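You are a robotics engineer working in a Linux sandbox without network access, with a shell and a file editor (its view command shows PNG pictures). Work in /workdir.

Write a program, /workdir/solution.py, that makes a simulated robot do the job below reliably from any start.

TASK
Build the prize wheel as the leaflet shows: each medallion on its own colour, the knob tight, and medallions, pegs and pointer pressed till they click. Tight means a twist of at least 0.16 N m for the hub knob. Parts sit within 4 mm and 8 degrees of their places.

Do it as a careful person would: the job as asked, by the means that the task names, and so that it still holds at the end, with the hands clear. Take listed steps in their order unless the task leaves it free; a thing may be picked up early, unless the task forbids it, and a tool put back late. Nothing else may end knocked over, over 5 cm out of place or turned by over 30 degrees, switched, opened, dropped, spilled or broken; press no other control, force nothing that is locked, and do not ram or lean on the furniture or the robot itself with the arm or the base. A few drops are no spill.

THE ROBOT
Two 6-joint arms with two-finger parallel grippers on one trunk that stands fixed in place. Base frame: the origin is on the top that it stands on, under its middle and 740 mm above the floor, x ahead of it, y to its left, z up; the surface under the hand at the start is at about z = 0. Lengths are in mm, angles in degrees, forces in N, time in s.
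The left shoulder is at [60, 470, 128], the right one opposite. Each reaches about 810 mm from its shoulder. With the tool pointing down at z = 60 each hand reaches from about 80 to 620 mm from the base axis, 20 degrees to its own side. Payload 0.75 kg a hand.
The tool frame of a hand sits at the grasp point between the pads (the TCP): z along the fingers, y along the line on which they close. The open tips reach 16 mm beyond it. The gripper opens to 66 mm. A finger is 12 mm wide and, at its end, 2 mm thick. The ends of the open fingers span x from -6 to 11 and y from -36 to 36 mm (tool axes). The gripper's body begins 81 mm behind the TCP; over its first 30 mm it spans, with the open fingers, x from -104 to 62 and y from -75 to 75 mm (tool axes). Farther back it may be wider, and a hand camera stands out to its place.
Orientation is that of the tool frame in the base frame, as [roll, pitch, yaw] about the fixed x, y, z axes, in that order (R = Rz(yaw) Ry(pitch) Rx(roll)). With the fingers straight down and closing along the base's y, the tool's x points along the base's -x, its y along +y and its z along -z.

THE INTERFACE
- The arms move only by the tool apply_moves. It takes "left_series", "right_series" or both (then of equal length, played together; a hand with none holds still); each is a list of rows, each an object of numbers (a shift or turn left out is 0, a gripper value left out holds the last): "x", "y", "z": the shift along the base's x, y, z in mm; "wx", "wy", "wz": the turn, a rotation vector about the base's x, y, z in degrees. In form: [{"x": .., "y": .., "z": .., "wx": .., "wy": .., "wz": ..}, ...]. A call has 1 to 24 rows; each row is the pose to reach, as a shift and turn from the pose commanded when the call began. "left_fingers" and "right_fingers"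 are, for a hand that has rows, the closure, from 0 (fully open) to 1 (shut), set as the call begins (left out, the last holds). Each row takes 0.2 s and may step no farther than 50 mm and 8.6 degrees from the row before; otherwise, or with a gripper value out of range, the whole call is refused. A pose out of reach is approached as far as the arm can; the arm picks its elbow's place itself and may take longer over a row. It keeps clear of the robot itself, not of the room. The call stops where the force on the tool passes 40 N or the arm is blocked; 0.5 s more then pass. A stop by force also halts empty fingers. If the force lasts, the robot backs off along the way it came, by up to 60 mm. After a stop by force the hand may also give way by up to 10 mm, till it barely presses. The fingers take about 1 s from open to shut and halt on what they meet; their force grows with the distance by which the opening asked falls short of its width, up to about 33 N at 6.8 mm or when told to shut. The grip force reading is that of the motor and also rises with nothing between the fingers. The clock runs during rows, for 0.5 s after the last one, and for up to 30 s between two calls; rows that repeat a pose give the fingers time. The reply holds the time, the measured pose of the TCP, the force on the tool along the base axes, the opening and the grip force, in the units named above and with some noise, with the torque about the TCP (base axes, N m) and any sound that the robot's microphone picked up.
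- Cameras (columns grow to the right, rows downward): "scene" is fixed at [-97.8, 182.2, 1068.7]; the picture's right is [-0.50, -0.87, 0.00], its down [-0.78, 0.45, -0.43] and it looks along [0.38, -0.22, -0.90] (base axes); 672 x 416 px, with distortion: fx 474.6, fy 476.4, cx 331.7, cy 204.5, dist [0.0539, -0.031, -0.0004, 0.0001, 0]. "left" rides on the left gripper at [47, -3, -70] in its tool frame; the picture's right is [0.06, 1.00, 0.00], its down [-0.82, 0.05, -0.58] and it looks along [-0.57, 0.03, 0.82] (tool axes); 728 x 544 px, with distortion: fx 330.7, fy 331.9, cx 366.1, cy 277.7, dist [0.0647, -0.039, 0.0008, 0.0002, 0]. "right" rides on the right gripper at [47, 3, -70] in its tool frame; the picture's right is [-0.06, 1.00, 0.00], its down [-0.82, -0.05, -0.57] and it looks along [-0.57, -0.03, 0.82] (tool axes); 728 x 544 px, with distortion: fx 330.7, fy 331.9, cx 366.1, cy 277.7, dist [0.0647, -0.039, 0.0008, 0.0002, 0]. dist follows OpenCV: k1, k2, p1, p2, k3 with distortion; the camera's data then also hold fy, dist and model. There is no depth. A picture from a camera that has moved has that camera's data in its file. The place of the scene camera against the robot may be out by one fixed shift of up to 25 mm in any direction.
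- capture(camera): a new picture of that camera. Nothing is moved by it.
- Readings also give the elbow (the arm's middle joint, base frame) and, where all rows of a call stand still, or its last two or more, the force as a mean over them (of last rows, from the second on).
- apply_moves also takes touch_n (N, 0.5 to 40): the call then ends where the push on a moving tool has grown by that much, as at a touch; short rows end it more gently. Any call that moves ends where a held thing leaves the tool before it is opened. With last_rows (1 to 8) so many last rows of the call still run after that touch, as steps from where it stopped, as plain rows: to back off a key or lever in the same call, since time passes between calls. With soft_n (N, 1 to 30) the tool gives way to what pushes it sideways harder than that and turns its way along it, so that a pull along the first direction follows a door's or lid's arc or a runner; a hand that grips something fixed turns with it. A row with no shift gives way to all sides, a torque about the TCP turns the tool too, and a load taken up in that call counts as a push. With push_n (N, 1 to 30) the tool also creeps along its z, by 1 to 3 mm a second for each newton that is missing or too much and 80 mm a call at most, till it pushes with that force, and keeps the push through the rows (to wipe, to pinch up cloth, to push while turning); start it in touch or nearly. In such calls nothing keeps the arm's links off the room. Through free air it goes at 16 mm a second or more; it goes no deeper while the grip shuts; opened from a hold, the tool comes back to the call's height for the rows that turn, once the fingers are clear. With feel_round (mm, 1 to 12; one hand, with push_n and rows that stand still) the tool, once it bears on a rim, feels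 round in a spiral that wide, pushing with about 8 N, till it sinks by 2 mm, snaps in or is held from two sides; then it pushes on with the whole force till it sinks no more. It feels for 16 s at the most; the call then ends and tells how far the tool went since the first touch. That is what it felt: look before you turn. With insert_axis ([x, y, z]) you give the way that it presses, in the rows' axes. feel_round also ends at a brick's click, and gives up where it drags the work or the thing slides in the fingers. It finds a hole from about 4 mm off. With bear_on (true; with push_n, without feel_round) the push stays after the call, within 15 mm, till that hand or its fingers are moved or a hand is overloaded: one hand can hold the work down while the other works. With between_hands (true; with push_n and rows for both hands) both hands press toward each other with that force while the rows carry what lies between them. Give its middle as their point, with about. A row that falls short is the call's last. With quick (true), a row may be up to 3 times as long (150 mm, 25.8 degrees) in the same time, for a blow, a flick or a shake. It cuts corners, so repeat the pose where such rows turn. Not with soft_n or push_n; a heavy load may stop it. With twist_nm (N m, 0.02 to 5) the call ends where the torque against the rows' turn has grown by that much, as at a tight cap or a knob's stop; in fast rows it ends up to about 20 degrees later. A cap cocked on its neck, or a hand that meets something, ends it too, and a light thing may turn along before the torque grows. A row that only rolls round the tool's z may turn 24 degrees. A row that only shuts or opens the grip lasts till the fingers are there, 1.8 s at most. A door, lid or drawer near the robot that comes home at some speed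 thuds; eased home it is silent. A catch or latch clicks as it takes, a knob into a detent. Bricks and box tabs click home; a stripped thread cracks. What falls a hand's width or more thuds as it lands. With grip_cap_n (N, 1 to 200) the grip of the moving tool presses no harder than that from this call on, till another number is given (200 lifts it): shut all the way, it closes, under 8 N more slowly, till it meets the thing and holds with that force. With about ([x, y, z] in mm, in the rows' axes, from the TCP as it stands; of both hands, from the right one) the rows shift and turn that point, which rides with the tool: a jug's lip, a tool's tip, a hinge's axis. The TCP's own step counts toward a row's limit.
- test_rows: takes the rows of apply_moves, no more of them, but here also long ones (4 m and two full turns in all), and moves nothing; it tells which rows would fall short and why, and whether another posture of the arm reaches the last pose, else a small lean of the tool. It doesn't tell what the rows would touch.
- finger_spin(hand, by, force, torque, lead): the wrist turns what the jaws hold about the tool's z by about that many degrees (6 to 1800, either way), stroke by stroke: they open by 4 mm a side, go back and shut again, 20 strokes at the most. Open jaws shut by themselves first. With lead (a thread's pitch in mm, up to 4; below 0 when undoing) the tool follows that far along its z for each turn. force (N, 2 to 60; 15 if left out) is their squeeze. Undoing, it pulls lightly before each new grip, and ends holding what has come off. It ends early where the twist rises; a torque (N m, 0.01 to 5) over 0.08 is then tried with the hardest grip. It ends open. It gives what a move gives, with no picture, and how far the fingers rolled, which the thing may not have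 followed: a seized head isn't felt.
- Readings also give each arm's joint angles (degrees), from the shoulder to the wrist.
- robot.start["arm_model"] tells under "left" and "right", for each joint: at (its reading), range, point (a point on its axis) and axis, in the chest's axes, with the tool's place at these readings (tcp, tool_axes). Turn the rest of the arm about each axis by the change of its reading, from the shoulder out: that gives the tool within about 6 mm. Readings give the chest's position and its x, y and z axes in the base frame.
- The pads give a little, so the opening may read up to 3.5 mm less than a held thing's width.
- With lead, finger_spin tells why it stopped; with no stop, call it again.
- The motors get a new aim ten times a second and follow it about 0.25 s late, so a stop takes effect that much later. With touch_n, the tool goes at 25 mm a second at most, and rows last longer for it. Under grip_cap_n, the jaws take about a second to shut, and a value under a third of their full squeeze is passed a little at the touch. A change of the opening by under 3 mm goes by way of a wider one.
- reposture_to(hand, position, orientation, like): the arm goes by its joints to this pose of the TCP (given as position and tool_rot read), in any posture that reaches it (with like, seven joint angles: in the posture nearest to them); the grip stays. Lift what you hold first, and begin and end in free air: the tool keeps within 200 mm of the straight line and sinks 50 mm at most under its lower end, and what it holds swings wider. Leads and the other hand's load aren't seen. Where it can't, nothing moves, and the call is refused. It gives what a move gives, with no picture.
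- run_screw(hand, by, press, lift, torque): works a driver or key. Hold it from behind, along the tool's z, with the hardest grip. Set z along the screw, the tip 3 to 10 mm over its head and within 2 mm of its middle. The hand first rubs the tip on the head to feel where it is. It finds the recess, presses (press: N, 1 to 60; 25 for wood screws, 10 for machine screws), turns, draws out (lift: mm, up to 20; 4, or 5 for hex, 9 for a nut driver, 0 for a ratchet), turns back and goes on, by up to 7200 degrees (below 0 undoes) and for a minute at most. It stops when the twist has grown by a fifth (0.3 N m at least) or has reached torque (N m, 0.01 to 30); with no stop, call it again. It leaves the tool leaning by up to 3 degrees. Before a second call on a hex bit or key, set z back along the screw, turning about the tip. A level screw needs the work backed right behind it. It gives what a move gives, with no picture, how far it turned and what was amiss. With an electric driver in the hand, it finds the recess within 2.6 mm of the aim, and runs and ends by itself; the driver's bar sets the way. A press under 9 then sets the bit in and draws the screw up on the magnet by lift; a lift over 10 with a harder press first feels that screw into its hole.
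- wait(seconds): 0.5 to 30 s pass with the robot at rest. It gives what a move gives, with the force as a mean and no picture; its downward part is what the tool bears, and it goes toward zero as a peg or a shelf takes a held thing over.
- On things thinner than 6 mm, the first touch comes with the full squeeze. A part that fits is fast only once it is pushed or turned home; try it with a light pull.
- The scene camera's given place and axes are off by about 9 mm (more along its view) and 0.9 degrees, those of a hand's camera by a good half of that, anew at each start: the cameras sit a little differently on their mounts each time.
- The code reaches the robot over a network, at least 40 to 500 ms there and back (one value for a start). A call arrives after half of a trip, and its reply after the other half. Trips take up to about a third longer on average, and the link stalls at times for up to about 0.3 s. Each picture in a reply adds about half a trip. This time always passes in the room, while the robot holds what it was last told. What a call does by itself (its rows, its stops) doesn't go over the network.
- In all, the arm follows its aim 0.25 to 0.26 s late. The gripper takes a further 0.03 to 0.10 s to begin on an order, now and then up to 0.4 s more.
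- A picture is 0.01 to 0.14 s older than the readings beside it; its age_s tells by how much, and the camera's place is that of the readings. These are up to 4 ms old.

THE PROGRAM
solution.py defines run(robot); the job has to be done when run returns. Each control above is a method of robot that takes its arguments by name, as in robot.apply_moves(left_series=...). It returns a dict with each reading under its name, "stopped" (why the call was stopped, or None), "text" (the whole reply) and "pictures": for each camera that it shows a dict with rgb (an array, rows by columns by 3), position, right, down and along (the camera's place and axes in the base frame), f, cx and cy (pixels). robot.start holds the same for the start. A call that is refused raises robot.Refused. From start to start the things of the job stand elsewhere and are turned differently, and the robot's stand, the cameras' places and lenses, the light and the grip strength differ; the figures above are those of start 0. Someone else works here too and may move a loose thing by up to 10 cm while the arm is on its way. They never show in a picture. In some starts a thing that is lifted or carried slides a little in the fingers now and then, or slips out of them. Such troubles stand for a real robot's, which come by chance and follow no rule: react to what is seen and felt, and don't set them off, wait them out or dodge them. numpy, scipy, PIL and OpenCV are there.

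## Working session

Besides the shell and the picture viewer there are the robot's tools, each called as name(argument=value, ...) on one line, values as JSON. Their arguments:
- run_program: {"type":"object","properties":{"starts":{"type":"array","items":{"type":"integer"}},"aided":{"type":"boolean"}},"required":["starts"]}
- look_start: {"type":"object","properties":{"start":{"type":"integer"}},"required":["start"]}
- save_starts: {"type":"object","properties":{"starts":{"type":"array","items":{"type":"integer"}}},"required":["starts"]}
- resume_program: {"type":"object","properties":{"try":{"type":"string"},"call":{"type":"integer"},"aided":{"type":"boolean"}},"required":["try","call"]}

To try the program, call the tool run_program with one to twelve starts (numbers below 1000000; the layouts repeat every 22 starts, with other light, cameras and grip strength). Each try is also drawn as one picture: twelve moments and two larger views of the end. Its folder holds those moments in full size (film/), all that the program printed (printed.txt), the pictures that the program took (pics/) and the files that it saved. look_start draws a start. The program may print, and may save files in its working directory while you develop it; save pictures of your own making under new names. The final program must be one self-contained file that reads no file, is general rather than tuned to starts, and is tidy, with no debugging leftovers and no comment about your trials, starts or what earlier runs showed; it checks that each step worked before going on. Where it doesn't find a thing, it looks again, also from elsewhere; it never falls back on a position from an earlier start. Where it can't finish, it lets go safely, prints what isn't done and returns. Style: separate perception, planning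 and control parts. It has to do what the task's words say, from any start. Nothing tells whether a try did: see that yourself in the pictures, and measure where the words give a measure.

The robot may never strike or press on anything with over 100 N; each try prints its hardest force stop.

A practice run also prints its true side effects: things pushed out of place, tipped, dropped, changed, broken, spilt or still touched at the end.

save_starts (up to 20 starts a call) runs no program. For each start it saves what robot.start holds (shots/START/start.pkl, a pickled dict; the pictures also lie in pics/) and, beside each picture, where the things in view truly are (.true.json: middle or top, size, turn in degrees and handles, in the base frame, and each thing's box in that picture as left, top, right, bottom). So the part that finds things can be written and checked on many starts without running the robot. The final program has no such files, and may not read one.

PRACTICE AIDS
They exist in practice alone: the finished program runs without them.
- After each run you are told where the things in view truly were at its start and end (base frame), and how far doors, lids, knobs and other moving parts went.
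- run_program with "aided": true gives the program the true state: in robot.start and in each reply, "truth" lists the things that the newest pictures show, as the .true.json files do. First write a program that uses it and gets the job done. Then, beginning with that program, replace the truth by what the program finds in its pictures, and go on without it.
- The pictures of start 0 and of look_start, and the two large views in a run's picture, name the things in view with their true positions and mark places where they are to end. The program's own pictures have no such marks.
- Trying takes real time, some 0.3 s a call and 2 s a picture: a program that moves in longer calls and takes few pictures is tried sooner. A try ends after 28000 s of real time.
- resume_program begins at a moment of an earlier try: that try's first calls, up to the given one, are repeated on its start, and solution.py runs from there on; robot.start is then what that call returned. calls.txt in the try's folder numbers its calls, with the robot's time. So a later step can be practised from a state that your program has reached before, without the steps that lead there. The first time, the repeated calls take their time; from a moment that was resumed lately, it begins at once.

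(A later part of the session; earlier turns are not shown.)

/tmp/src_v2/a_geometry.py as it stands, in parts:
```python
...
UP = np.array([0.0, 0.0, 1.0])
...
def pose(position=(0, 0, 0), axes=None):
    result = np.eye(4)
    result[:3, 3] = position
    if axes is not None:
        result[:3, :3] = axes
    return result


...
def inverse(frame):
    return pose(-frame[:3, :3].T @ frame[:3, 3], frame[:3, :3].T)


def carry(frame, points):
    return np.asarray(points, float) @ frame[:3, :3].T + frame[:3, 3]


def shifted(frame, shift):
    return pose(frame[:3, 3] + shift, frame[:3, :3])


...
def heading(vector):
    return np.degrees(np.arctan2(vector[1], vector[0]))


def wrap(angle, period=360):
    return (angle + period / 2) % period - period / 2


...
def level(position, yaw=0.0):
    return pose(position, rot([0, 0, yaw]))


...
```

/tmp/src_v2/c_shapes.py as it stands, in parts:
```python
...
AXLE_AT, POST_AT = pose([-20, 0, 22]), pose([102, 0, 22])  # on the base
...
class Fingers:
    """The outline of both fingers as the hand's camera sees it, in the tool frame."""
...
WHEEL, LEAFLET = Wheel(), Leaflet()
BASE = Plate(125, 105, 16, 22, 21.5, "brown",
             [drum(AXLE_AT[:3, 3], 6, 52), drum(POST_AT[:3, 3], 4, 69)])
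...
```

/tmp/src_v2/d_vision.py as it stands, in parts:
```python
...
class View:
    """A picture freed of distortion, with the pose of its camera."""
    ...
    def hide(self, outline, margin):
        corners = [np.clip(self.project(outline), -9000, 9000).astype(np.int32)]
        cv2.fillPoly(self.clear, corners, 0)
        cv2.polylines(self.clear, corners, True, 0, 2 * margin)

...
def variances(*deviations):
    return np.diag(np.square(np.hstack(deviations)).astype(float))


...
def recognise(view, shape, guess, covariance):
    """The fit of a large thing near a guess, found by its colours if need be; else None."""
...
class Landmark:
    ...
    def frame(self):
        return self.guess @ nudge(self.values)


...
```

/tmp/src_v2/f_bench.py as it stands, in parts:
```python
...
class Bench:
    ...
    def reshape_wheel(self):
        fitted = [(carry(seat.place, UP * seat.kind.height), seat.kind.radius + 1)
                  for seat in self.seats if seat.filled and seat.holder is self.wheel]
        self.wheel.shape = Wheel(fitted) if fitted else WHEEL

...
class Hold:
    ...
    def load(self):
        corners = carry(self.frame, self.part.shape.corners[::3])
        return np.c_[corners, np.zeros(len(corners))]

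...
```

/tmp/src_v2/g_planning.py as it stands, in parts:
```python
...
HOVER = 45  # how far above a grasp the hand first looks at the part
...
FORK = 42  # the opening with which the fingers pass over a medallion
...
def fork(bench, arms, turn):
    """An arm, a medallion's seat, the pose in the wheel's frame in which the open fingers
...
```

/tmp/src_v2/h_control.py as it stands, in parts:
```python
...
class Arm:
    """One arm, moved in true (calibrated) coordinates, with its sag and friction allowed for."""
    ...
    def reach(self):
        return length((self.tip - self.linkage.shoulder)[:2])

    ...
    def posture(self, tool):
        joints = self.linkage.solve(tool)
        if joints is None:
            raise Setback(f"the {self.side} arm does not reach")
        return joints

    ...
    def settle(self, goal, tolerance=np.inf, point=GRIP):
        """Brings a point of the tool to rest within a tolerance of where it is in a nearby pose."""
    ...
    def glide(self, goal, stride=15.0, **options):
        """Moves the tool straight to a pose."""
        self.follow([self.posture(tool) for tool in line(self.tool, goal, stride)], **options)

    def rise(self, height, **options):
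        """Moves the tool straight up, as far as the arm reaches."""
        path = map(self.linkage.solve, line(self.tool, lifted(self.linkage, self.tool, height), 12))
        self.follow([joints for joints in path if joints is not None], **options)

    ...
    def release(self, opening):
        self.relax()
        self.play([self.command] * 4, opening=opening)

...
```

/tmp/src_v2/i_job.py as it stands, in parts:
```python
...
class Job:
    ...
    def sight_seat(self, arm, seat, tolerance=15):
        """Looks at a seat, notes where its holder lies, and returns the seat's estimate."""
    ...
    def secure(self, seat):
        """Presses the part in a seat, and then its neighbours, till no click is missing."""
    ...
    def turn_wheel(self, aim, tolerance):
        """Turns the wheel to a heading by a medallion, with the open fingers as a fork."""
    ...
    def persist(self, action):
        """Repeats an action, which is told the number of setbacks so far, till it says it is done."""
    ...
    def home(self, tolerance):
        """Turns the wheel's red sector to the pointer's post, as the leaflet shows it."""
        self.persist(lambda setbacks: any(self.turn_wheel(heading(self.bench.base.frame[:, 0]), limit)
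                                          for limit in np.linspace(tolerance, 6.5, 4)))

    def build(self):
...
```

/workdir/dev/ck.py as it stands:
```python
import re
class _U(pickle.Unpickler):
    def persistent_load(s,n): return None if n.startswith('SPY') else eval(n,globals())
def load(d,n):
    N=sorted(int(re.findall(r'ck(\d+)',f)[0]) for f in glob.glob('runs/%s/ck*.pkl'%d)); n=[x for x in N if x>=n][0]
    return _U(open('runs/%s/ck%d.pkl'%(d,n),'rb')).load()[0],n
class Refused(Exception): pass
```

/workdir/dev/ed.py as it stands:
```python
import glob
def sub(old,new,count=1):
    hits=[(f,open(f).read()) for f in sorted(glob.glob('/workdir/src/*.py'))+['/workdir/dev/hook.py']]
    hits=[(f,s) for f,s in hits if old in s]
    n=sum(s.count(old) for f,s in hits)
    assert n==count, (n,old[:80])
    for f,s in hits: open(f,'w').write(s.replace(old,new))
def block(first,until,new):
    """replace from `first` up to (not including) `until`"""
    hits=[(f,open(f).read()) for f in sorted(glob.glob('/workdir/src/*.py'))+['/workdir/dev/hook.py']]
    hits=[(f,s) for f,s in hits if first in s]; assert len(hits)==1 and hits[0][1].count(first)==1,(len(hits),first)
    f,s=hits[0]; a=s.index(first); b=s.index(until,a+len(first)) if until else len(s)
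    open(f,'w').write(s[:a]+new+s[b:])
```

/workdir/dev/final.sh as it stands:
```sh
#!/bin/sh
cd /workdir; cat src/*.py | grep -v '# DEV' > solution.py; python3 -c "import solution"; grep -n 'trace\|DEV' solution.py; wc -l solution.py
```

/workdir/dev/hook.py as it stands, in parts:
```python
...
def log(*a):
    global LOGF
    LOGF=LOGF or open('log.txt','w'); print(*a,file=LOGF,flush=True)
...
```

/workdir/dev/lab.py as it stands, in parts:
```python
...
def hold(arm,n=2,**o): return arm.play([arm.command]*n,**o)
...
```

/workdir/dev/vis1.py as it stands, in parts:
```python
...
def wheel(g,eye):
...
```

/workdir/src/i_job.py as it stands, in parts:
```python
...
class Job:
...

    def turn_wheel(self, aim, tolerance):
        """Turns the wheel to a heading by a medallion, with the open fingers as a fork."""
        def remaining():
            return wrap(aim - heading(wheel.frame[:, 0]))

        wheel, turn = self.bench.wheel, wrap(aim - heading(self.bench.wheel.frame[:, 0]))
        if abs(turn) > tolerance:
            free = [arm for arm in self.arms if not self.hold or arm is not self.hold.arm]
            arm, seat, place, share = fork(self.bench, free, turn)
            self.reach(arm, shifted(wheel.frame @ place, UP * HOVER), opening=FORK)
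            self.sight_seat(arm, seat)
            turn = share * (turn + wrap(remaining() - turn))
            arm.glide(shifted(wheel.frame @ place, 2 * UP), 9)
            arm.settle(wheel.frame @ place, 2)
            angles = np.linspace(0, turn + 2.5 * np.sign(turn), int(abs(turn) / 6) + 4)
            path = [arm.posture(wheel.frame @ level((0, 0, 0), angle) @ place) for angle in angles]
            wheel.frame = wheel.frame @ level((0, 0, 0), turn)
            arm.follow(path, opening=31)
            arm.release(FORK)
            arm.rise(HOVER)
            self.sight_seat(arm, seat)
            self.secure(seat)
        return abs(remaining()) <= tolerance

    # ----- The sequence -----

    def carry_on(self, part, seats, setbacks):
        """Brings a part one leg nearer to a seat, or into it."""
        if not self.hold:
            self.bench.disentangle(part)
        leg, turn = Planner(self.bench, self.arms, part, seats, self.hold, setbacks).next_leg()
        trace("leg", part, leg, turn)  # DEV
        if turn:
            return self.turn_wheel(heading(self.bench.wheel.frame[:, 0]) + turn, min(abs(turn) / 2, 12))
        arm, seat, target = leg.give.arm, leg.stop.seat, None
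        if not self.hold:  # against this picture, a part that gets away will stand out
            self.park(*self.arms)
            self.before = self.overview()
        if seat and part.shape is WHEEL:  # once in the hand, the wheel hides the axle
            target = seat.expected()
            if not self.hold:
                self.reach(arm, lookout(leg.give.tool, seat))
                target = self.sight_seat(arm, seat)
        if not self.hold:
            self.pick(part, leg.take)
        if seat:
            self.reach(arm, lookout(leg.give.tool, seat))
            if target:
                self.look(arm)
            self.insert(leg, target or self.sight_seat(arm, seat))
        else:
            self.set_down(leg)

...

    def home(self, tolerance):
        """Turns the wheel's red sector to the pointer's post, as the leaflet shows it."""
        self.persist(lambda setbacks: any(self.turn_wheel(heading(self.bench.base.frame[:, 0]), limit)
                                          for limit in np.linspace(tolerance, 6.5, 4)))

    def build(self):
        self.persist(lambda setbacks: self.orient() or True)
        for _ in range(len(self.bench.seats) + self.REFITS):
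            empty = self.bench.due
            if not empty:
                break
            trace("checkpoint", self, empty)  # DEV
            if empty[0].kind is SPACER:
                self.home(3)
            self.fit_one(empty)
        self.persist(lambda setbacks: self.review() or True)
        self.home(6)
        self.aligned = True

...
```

View /workdir/out/a.png

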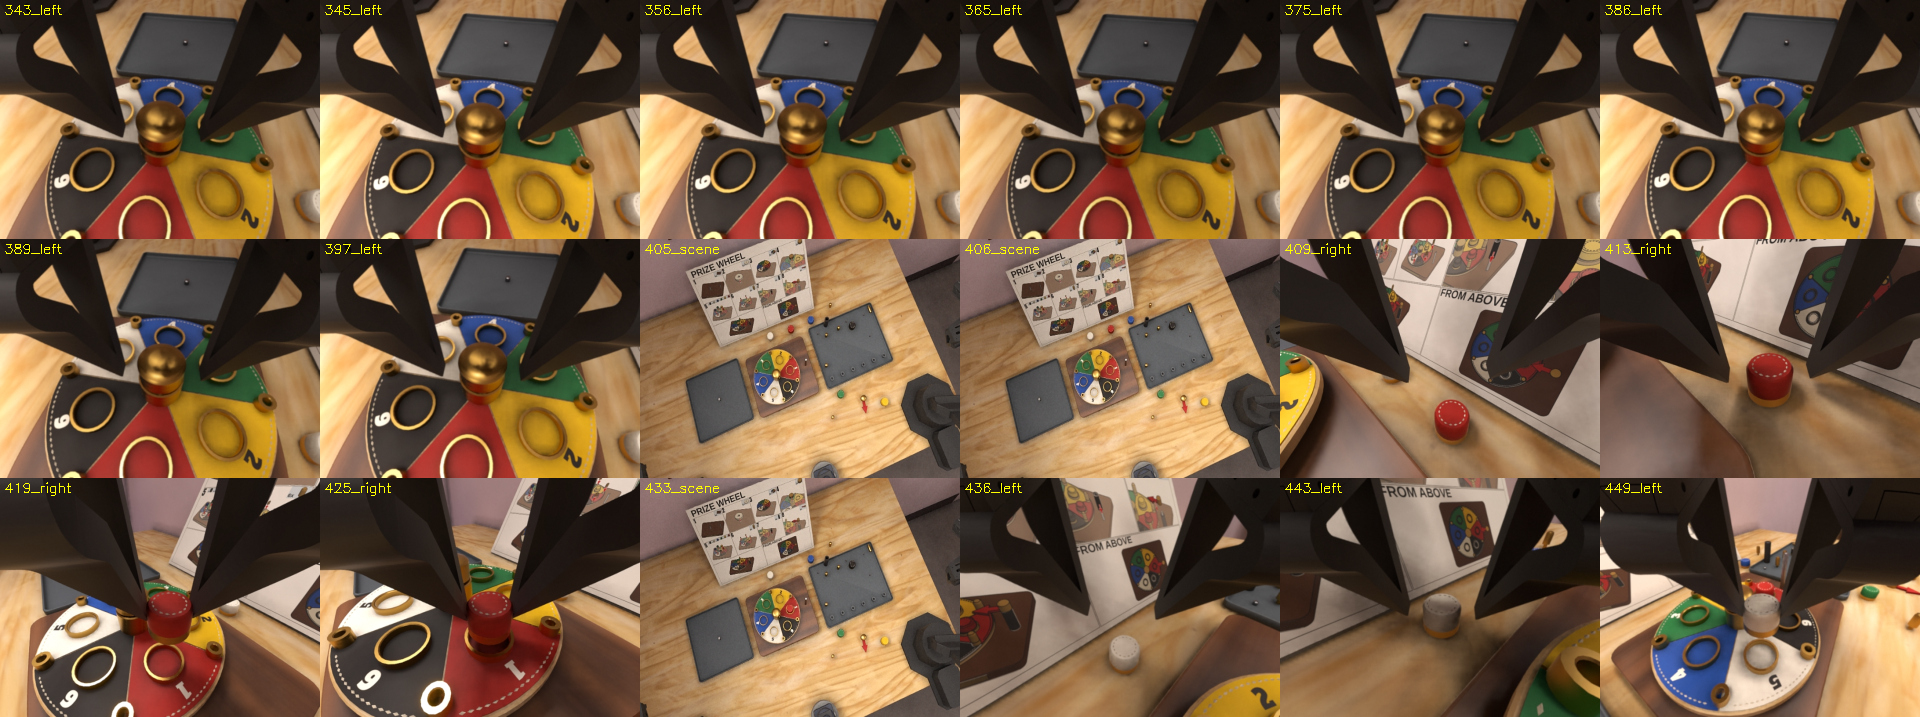

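View /workdir/out/b.png

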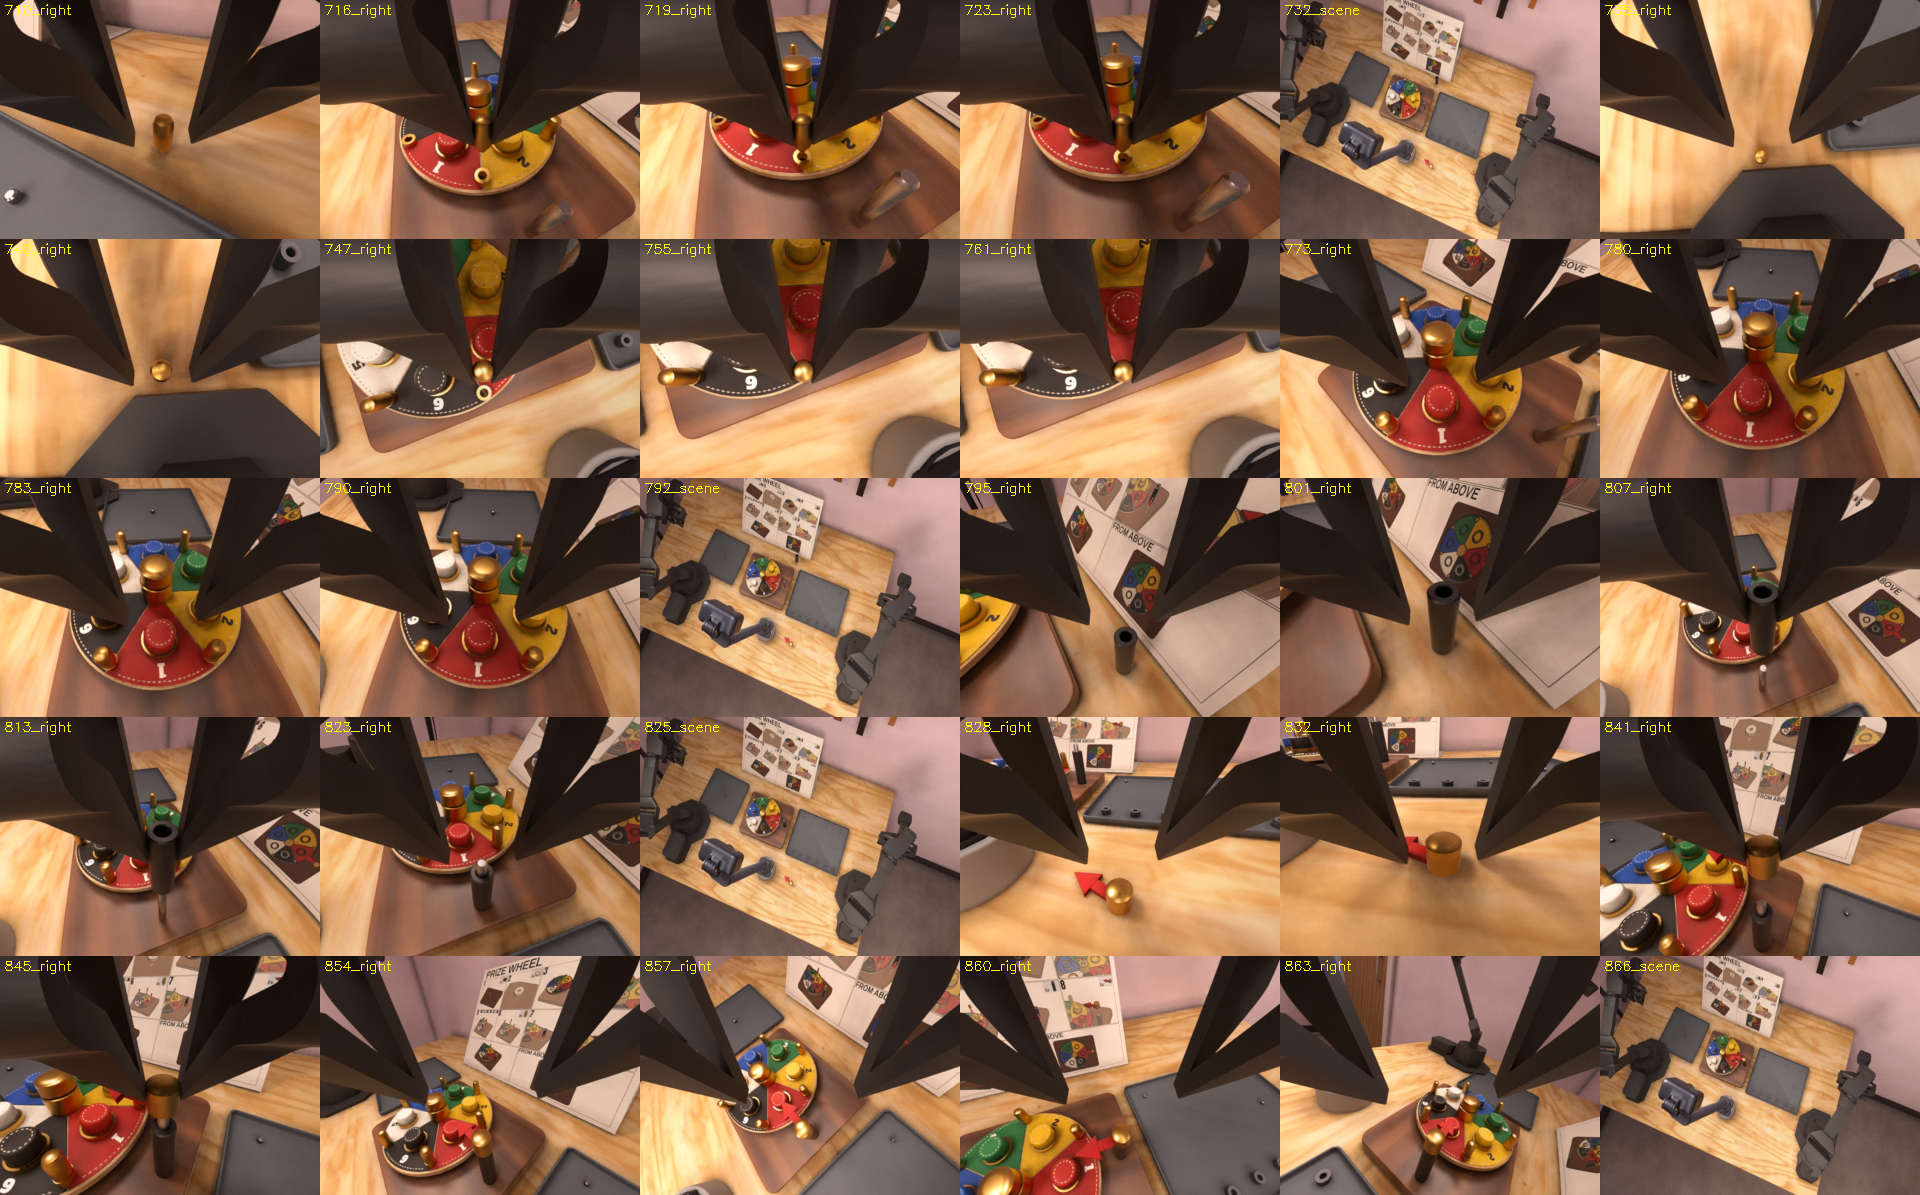

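```bash
cd /workdir; cat > dev/mont3.py <<'E'
import glob,cv2,numpy as np,os,sys
def pics(d): return sorted(glob.glob('runs/%s/pics/*.png'%d),key=lambda f:int(os.path.basename(f).split('_')[0]))
def mont(F,name,cols=6,size=(320,239)):
    L=[]
    for f in F:
        im=cv2.imread(f); im=im if 'scene' in f else im[::-1,::-1]
        b=cv2.resize(im,size,interpolation=cv2.INTER_AREA); cv2.putText(b,os.path.basename(f)[:-4],(4,14),0,.45,(0,255,255),1); L.append(b)
    while len(L)%cols: L.append(L[0]*0)
    cv2.imwrite(name,np.vstack([np.hstack(L[i:i+cols]) for i in range(0,len(L),cols)]))
mont([f for f in pics(sys.argv[1]) if int(sys.argv[2])<=int(os.path.basename(f).split('_')[0])<=int(sys.argv[3])],'out/a.png')
E
python3 dev/mont3.py 062_start2212 193 265; cat > dev/t5.py <<'E'
exec(open('dev/env.py').read())
for n in (773,780,783,790,823,854,857,863):
    f=glob.glob('runs/062_start2221/pics/%d_*.png'%n)[0]; J=json.load(open(f[:-3]+'json')); J['rgb']=cv2.imread(f)[:,:,::-1].copy()
    J.setdefault('f',J.get('fx')); v=View(J)
    w=max(filter(None,[recognise(v,WHEEL,level([213,101,34],h),variances(12,12,10,4,4,15)) for h in (-92,-120,-150)]),key=lambda x:x.matched,default=None)
    if not w: print(n,'no wheel'); continue
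    g=w.frame@level((0,0,-34),-89-heading(w.frame[:,0]))@pose(-AXLE_AT[:3,3]*[1,1,0])
    b=recognise(v,BASE,g,variances(1.5,1.5,1,.3,.3,4))
    print(n,'%.2f'%w.share,b and ('%.2f'%b.share,'wheel-base %.1f'%heading((inverse(b.frame)@w.frame)[:,0])))
E
python3 dev/t5.py
```

```text
773 no wheel
780 no wheel
783 no wheel
790 no wheel
823 no wheel
854 no wheel
857 no wheel
863 no wheel
```

View /workdir/out/a.png

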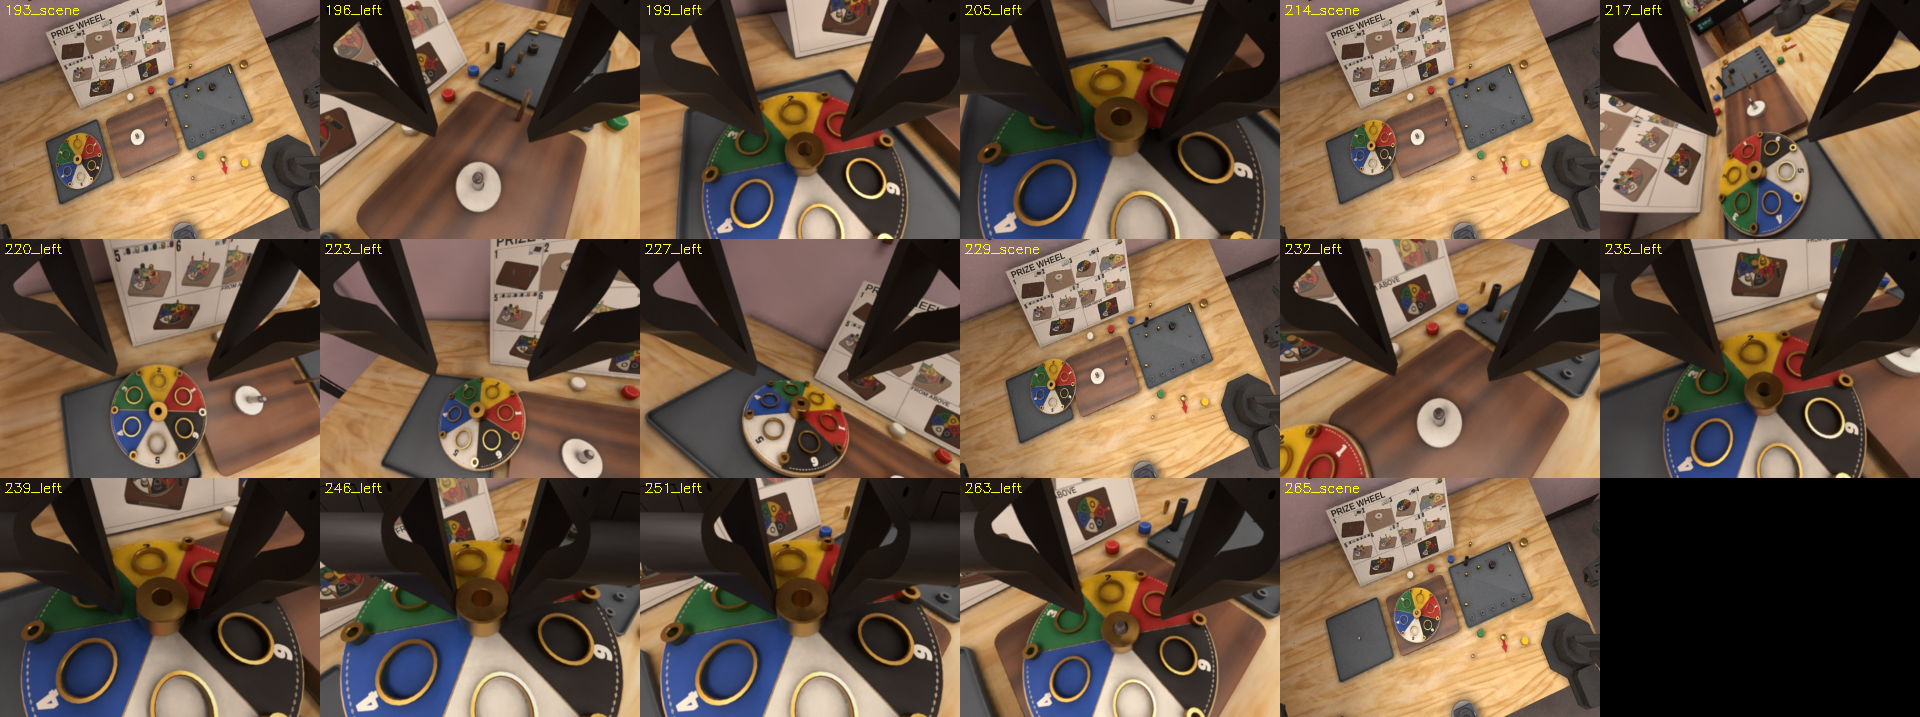

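```bash
cd /workdir; grep -n "def recognise" -B42 -A26 src/d_vision.py; cat runs/062_start2221/pics/783_right.json | head -c 700; grep -n "class View" -A32 src/d_vision.py
```

```text
159-    hidden = maximum_filter(~view.shows(places), (1, 7))
160-    return pixels, normals, np.where(hidden, 0, strength)[:, 17:-17]
161-
162-
163-@dataclass
164-class Fit:
165-    """A fitted pose, what the picture alone tells about it, and how many edge points agree."""
166-    frame: np.ndarray
167-    information: np.ndarray
168-    matched: float
169-    share: float
170-
171-
172-def align(view, shape, guess, covariance, reaches, begin=None):
173-    """Draws a shape's edges to those in a picture, looking ever less far (pixels) for them."""
174-    frame, prior = guess if begin is None else begin, np.linalg.inv(covariance)
175-    for reach in reaches:
176-        edges = shape.edges(view, frame)
177-        pixels, normals, strength = evidence(view, frame, edges, reach)
178-        jacobian = np.array([np.sum((view.project(carry(frame @ nudge(d), edges.points)) - pixels)
179-                                    * normals, 1) * 100 for d in np.eye(6) / 100]).T
180-        steps, change = np.arange(-2 * reach, 2 * reach + 1) / 2, np.zeros(6)
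181-        pull = prior @ offset(frame, guess)
182-        for spread in np.repeat([.6, .4, .28], 4) * reach:
183-            likely = strength * np.exp(-.5 * ((steps - (jacobian @ change)[:, None]) / spread) ** 2)
184-            mass = likely.sum(1)
185-            trust, aim = mass / (mass + .3), likely @ steps / (mass + 1e-9)
186-            weighted = jacobian.T * trust / (1 + spread) ** 2
187-            change = np.linalg.solve(weighted @ jacobian + prior, weighted @ aim + pull)
188-        frame = frame @ nudge(change)
189-    return Fit(frame, weighted @ jacobian, trust.sum(), trust.sum() / (view.shows(pixels).sum() + 5))
190-
191-
192-def variances(*deviations):
193-    return np.diag(np.square(np.hstack(deviations)).astype(float))
194-
195-
196-def in_sight(view, shape, frame):
197-    """How many of a shape's edge points lie in a picture."""
198-    return view.shows(view.project(carry(frame, shape.edges(view, frame).points))).sum()
199-
200-
201:def recognise(view, shape, guess, covariance):
202-    """The fit of a large thing near a guess, found by its colours if need be; else None."""
203-    if in_sight(view, shape, guess) < 60:
204-        return None
205-    fits = [align(view, shape, guess, covariance, (8, 4, 3))]
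206-    doubt = np.sqrt(np.trace(covariance[:3, :3]) + 3 * np.trace(covariance[3:, 3:]))
207-    if doubt > 5 or fits[0].share < .4:
208-        begin = search(view, shape, guess, covariance + variances(3, 3, 2, .5, .5, .5))[0]
209-        fits += [align(view, shape, guess, 4 * covariance, reaches, begin)
210-                 for reaches in ((16, 8, 4, 3), (6, 4, 3))]
211-    fit = max(fits, key=lambda fit: fit.matched)
212-    if isinstance(shape, Wheel):  # its edges repeat with every sector; its colours don't
213-        turns = np.outer(range(6), [0, 0, 0, 0, 0, 60])
214-        best = np.argmax(agreement(view, shape, fit.frame, turns) + .15 * np.eye(6)[0])
215-        if best:
216-            fit = align(view, shape, fit.frame @ nudge(turns[best]), covariance, (4, 3))
217-    trace("sight", shape, guess, fit, doubt)  # DEV
218-    return fit if fit.share > .3 and fit.matched > 30 else None
219-
220-
221-@dataclass
222-class Estimate:
223-    """A pose, the covariance of a nudge of it, and the share of edges that last bore it out."""
224-    frame: np.ndarray
225-    covariance: np.ndarray
226-    share: float = 0.0
227-
{"position": [207.1, -3.6, 186.4], "right": [-0.9954, 0.0949, -0.0147], "down": [0.0712, 0.8321, 0.5501], "along": [0.0644, 0.5465, -0.835], "f": 330.7, "cx": 366.1, "cy": 277.7, "fy": 331.9, "dist": [0.0647, -0.039, 0.0008, 0.0002, 0], "model": "radial", "age_s": 0.091}27:class View:
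28-    """A picture freed of distortion, with the pose of its camera."""
29-
30-    def __init__(self, picture):
31-        self.focal = np.array([picture["f"], picture.get("fy", picture["f"])])
32-        self.centre = np.array([picture["cx"], picture["cy"]])
33-        matrix = np.r_[np.c_[np.diag(self.focal), self.centre], [[0, 0, 1]]]
34-        rows, columns = picture["rgb"].shape[:2]
35-        u, v = cv2.initUndistortRectifyMap(matrix, np.array(picture.get("dist", np.zeros(5))),
36-                                           None, matrix, (columns, rows), cv2.CV_32FC1)
37-        self.rgb = cv2.remap(picture["rgb"], u, v, cv2.INTER_CUBIC, None, cv2.BORDER_REPLICATE)
38-        self.clear = ((u > 2) & (v > 2) & (u < columns - 3) & (v < rows - 3)).astype(np.uint8)
39-        axes = np.array([picture["right"], picture["down"], picture["along"]]).T
40-        self.pose = pose(picture["position"], Rotation.from_matrix(axes).as_matrix())
41-        self.rig = self.joints = None
42-
43-    @property
44-    def eye(self):
45-        return self.pose[:3, 3]
46-
47-    def project(self, points, camera=None):
48-        local = carry(inverse(self.pose if camera is None else camera), points)
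49-        return local[..., :2] / np.maximum(local[..., 2:], 1) * self.focal + self.centre
50-
51-    def shows(self, pixels):
52-        inside = np.clip(pixels, 0, np.array(self.clear.shape[::-1]) - 1)
53-        u, v = np.moveaxis(np.round(inside).astype(int), -1, 0)
54-        return (self.clear[v, u] > 0) & np.all(inside == pixels, -1)
55-
56-    def hide(self, outline, margin):
57-        corners = [np.clip(self.project(outline), -9000, 9000).astype(np.int32)]
58-        cv2.fillPoly(self.clear, corners, 0)
59-        cv2.polylines(self.clear, corners, True, 0, 2 * margin)
```

```bash
cd /workdir; cat > dev/t5.py <<'E'
exec(open('dev/env.py').read()); exec(open('dev/ck.py').read())
from multiprocessing import Pool
job,n=load('061_start78',220); B=job.bench; mount=job.arms[1].rig.mount
for s in B.seats: s.filled=True
B.reshape_wheel(); W=B.wheel.shape
def one(n):
    f=glob.glob('runs/062_start2221/pics/%d_*.png'%n)[0]; J=json.load(open(f[:-3]+'json')); J['rgb']=cv2.imread(f)[:,:,::-1].copy(); v=View(J)
    for o in Fingers(42 if n<800 else 66).sides: v.hide(carry(v.pose@inverse(mount),o),6)
    w=max(filter(None,[recognise(v,W,level([213+dx,101+dy,34],-130 if n==773 else -92),variances(12,12,10,4,4,15)) for dx in (-20,0,20) for dy in (-20,0,20)]),key=lambda x:x.matched,default=None)
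    if not w: return n,'no wheel'
    G=[w.frame@level((0,0,-34),a+40*(n==773))@pose(-AXLE_AT[:3,3]*[1,1,0]) for a in range(-12,13,4)]
    b=max(filter(None,[recognise(v,B.base.shape,g,variances(1,1,1,.3,.3,2)) for g in G]),key=lambda x:x.matched,default=None)
    return n,'%.2f'%w.share,w.frame[:3,3].round(),b and ('%.2f'%b.share,'wheel-base %.1f'%heading((inverse(b.frame)@w.frame)[:,0]))
for r in map(one,(773,780,783,790,854,857,863)): print(r)
E
python3 dev/t5.py; grep -E "^(7[2-4][0-9]) " runs/062_start2221/calls.txt | tr '\n' ';'
```

```text
(773, '0.51', array([215.,  91.,  41.]), ('0.64', 'wheel-base -47.7'))
(780, '0.48', array([215.,  90.,  41.]), ('0.50', 'wheel-base -5.8'))
(783, '0.43', array([215.,  90.,  41.]), ('0.53', 'wheel-base -5.7'))
(790, '0.52', array([216.,  90.,  41.]), ('0.51', 'wheel-base -4.8'))
(854, '0.53', array([211.,  84.,  32.]), ('0.55', 'wheel-base -4.8'))
(857, '0.48', array([209.,  86.,  38.]), ('0.67', 'wheel-base -4.5'))
(863, '0.43', array([209.,  89.,  33.]), ('0.54', 'wheel-base -4.7'))
720 1464.2 s apply_moves;721 1466.6 s apply_moves;722 1469.8 s apply_moves;723 1470.7 s apply_moves;724 1472.4 s apply_moves;725 1474.0 s apply_moves;726 1474.2 s capture;727 1476.3 s apply_moves;728 1478.7 s apply_moves;729 1478.9 s capture;730 1481.1 s apply_moves;731 1483.4 s apply_moves;732 1485.0 s apply_moves;733 1485.9 s apply_moves;734 1487.7 s apply_moves;735 1489.2 s apply_moves;736 1489.5 s capture;737 1496.2 s apply_moves;738 1496.4 s capture;739 1501.4 s apply_moves;740 1503.7 s apply_moves;741 1503.9 s capture;742 1506.4 s apply_moves;743 1508.7 s apply_moves;744 1511.1 s apply_moves;745 1513.4 s apply_moves;746 1515.8 s apply_moves;747 1516.0 s capture;748 1517.7 s apply_moves;749 1518.8 s apply_moves;
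```

```bash
cd /workdir; python3 - <<'E'
exec(open('dev/ed.py').read())
block("    def turn_wheel(self, aim, tolerance):","    # ----- The sequence -----",'''    def turn_wheel(self, turn):
        """Turns the wheel by a medallion, with the open fingers as a fork; a long turn only in part."""
        wheel, before = self.bench.wheel, heading(self.bench.wheel.frame[:, 0])
        free = [arm for arm in self.arms if not self.hold or arm is not self.hold.arm]
        arm, seat, place, share = fork(self.bench, free, turn)
        self.reach(arm, shifted(wheel.frame @ place, UP * HOVER), opening=FORK)
        self.sight_seat(arm, seat)
        turn = share * (turn + wrap(before - heading(wheel.frame[:, 0])))
        arm.glide(shifted(wheel.frame @ place, 2 * UP), 9)
        arm.settle(wheel.frame @ place, 2)
        angles = np.linspace(0, turn + 2.5 * np.sign(turn), int(abs(turn) / 6) + 4)
        path = [arm.posture(wheel.frame @ level((0, 0, 0), angle) @ place) for angle in angles]
        wheel.frame = wheel.frame @ level((0, 0, 0), turn)
        arm.follow(path, opening=31)
        arm.release(FORK)
        arm.rise(HOVER)
        self.sight_seat(arm, seat)
        self.secure(seat)

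''')
sub("self.turn_wheel(heading(self.bench.wheel.frame[:, 0]) + turn, min(abs(turn) / 2, 12))","self.turn_wheel(turn)")
block("    def home(self, tolerance):","    def build(self):",'''    def home(self, tolerance):
        """Turns the wheel's red sector to the pointer's post, as the leaflet shows it. Where a turn
        falls a little short, the next one allows for that. Tells if the wheel got there."""
        allowance = 0
        for _ in range(4):
            turn = self.bench.skew
            if abs(turn) <= tolerance:
                break
            self.turn_wheel(turn + allowance)
            allowance = allowance + .6 * self.bench.skew if 0 < self.bench.skew * np.sign(turn) < 8 else 0
        return abs(self.bench.skew) <= 6

''')
sub("                self.home(3)\n","                self.persist(lambda setbacks: self.home(2.5))\n")
sub("        self.home(6)\n","        self.persist(lambda setbacks: self.home(6))\n")
sub('''    @property
    def handles(self):
''','''    @property
    def skew(self):
        """The turn that would line the wheel up with the base."""
        return wrap(heading(self.base.frame[:, 0]) - heading(self.wheel.frame[:, 0]))

    @property
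    def handles(self):
''')
E
grep -n "turn_wheel\|\.home(" src/*.py; awk 'length>110{print FILENAME": "FNR": "length}' src/*.py; grep "CHECKPOINT.*spacer" runs/056_start233/log.txt runs/054_start225/log.txt runs/054_start241/log.txt
cat > dev/t6.py <<'E'
exec(open('dev/env.py').read()); exec(open('dev/ck.py').read())
for run_ in ('056_start233','054_start241'):
    n=int(re.findall(r'CHECKPOINT (\d+) spacer',open('runs/%s/log.txt'%run_).read())[0]); job,n=load(run_,n); B=job.bench
    for m in 'glide settle release rise'.split(): setattr(Arm,m,lambda *a,**k:None)
    Job.reach=lambda *a,**k:None; Job.secure=lambda *a:True
    for start,lag,bias in ((-48,5,0),(-48,0,-5),(170,2,0),(60,0,0),(60,-3,0),(-120,0,5),(2,0,0),(30,8,0)):
        true=[heading(B.base.frame[:,0])+start]; hist=[]
        def sight(s,arm,seat): B.wheel.frame=level(B.wheel.frame[:3,3],true[0])
        def follow(s,path,**k):
            t=wrap(heading(B.wheel.frame[:,0])-true[0]); true[0]+=np.sign(t)*max(abs(t)+np.sign(t)*bias-lag,0); hist.append(round(float(wrap(true[0]-heading(B.base.frame[:,0]))),1))
        Job.sight_seat=sight; Arm.follow=follow; sight(0,0,0); job.faults=(Setback,)
        job.persist(lambda s: job.home(2.5)); print(run_,start,lag,bias,hist)
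E
python3 dev/t6.py
```

```text
src/i_job.py:434:    def turn_wheel(self, turn):
src/i_job.py:462:            return self.turn_wheel(turn)
src/i_job.py:544:            self.turn_wheel(turn + allowance)
src/i_job.py:556:                self.persist(lambda setbacks: self.home(2.5))
src/i_job.py:559:        self.persist(lambda setbacks: self.home(6))
runs/054_start225/log.txt:CHECKPOINT 871 spacer real 1959 cpu 202
runs/054_start241/log.txt:CHECKPOINT 764 spacer real 1752 cpu 131Traceback (most recent call last):
  File "/workdir/dev/t6.py", line 3, in <module>
    n=int(re.findall(r'CHECKPOINT (\d+) spacer',open('runs/%s/log.txt'%run_).read())[0]); job,n=load(run_,n); B=job.bench
          ~~~~~~~~~~~~~~~~~~~~~~~~~~~~~~~~~~~~~~~~~~~~~~~~~~~~~~~~~~~~~~~~~~~~~~~~~~^^^
IndexError: list index out of range
```

```bash
cd /workdir; sed -i 's/056_start233/054_start225/' dev/t6.py; python3 dev/t6.py
```

```text
054_start225 -48 5 0 [-5.0, -2.0]
054_start225 -48 0 -5 [-5.0, -2.0]
054_start225 170 2 0 [2.0]
054_start225 60 0 0 [0.0]
054_start225 60 -3 0 [-3.0, 3.0, -3.0, 3.0]
054_start225 -120 0 5 [5.0, 5.0, 2.0]
054_start225 2 0 0 []Traceback (most recent call last):
  File "/workdir/dev/t6.py", line 12, in <module>
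    job.persist(lambda s: job.home(2.5)); print(run_,start,lag,bias,hist)
    ~~~~~~~~~~~^^^^^^^^^^^^^^^^^^^^^^^^^
  File "/workdir/src/i_job.py", line 512, in persist
    raise Setback("too many setbacks")
Setback: too many setbacks
```

```bash
cd /workdir; python3 - <<'E'
exec(open('dev/ed.py').read())
sub("np.sign(turn) < 8 else 0","np.sign(turn) < 12 else 0")
E
python3 dev/t6.py; awk 'length>110{print FILENAME": "FNR": "length}' src/*.py; dev/final.sh; cp solution.py /tmp/final_v3.py; md5sum solution.py; diff /tmp/final_v2.py solution.py | grep -c '^[<>]'
```

```text
054_start225 -48 5 0 [-5.0, -2.0]
054_start225 -48 0 -5 [-5.0, -2.0]
054_start225 170 2 0 [2.0]
054_start225 60 0 0 [0.0]
054_start225 60 -3 0 [-3.0, 3.0, -3.0, 3.0]
054_start225 -120 0 5 [5.0, 5.0, 2.0]
054_start225 2 0 0 []
054_start225 30 8 0 [8.0, 3.2, 1.3]
054_start241 -48 5 0 [-5.0, -2.0]
054_start241 -48 0 -5 [-5.0, -2.0]
054_start241 170 2 0 [2.0]
054_start241 60 0 0 [0.0]
054_start241 60 -3 0 [-3.0, 3.0, -3.0, 3.0]
054_start241 -120 0 5 [5.0, 5.0, 2.0]
054_start241 2 0 0 []
054_start241 30 8 0 [8.0, 3.2, 1.3]
667:    doubt = np.sqrt(np.trace(covariance[:3, :3]) + 3 * np.trace(covariance[3:, 3:]))
2687 solution.py
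8cd046d18cd011a6f325ddeb75452af7  solution.py
65
```

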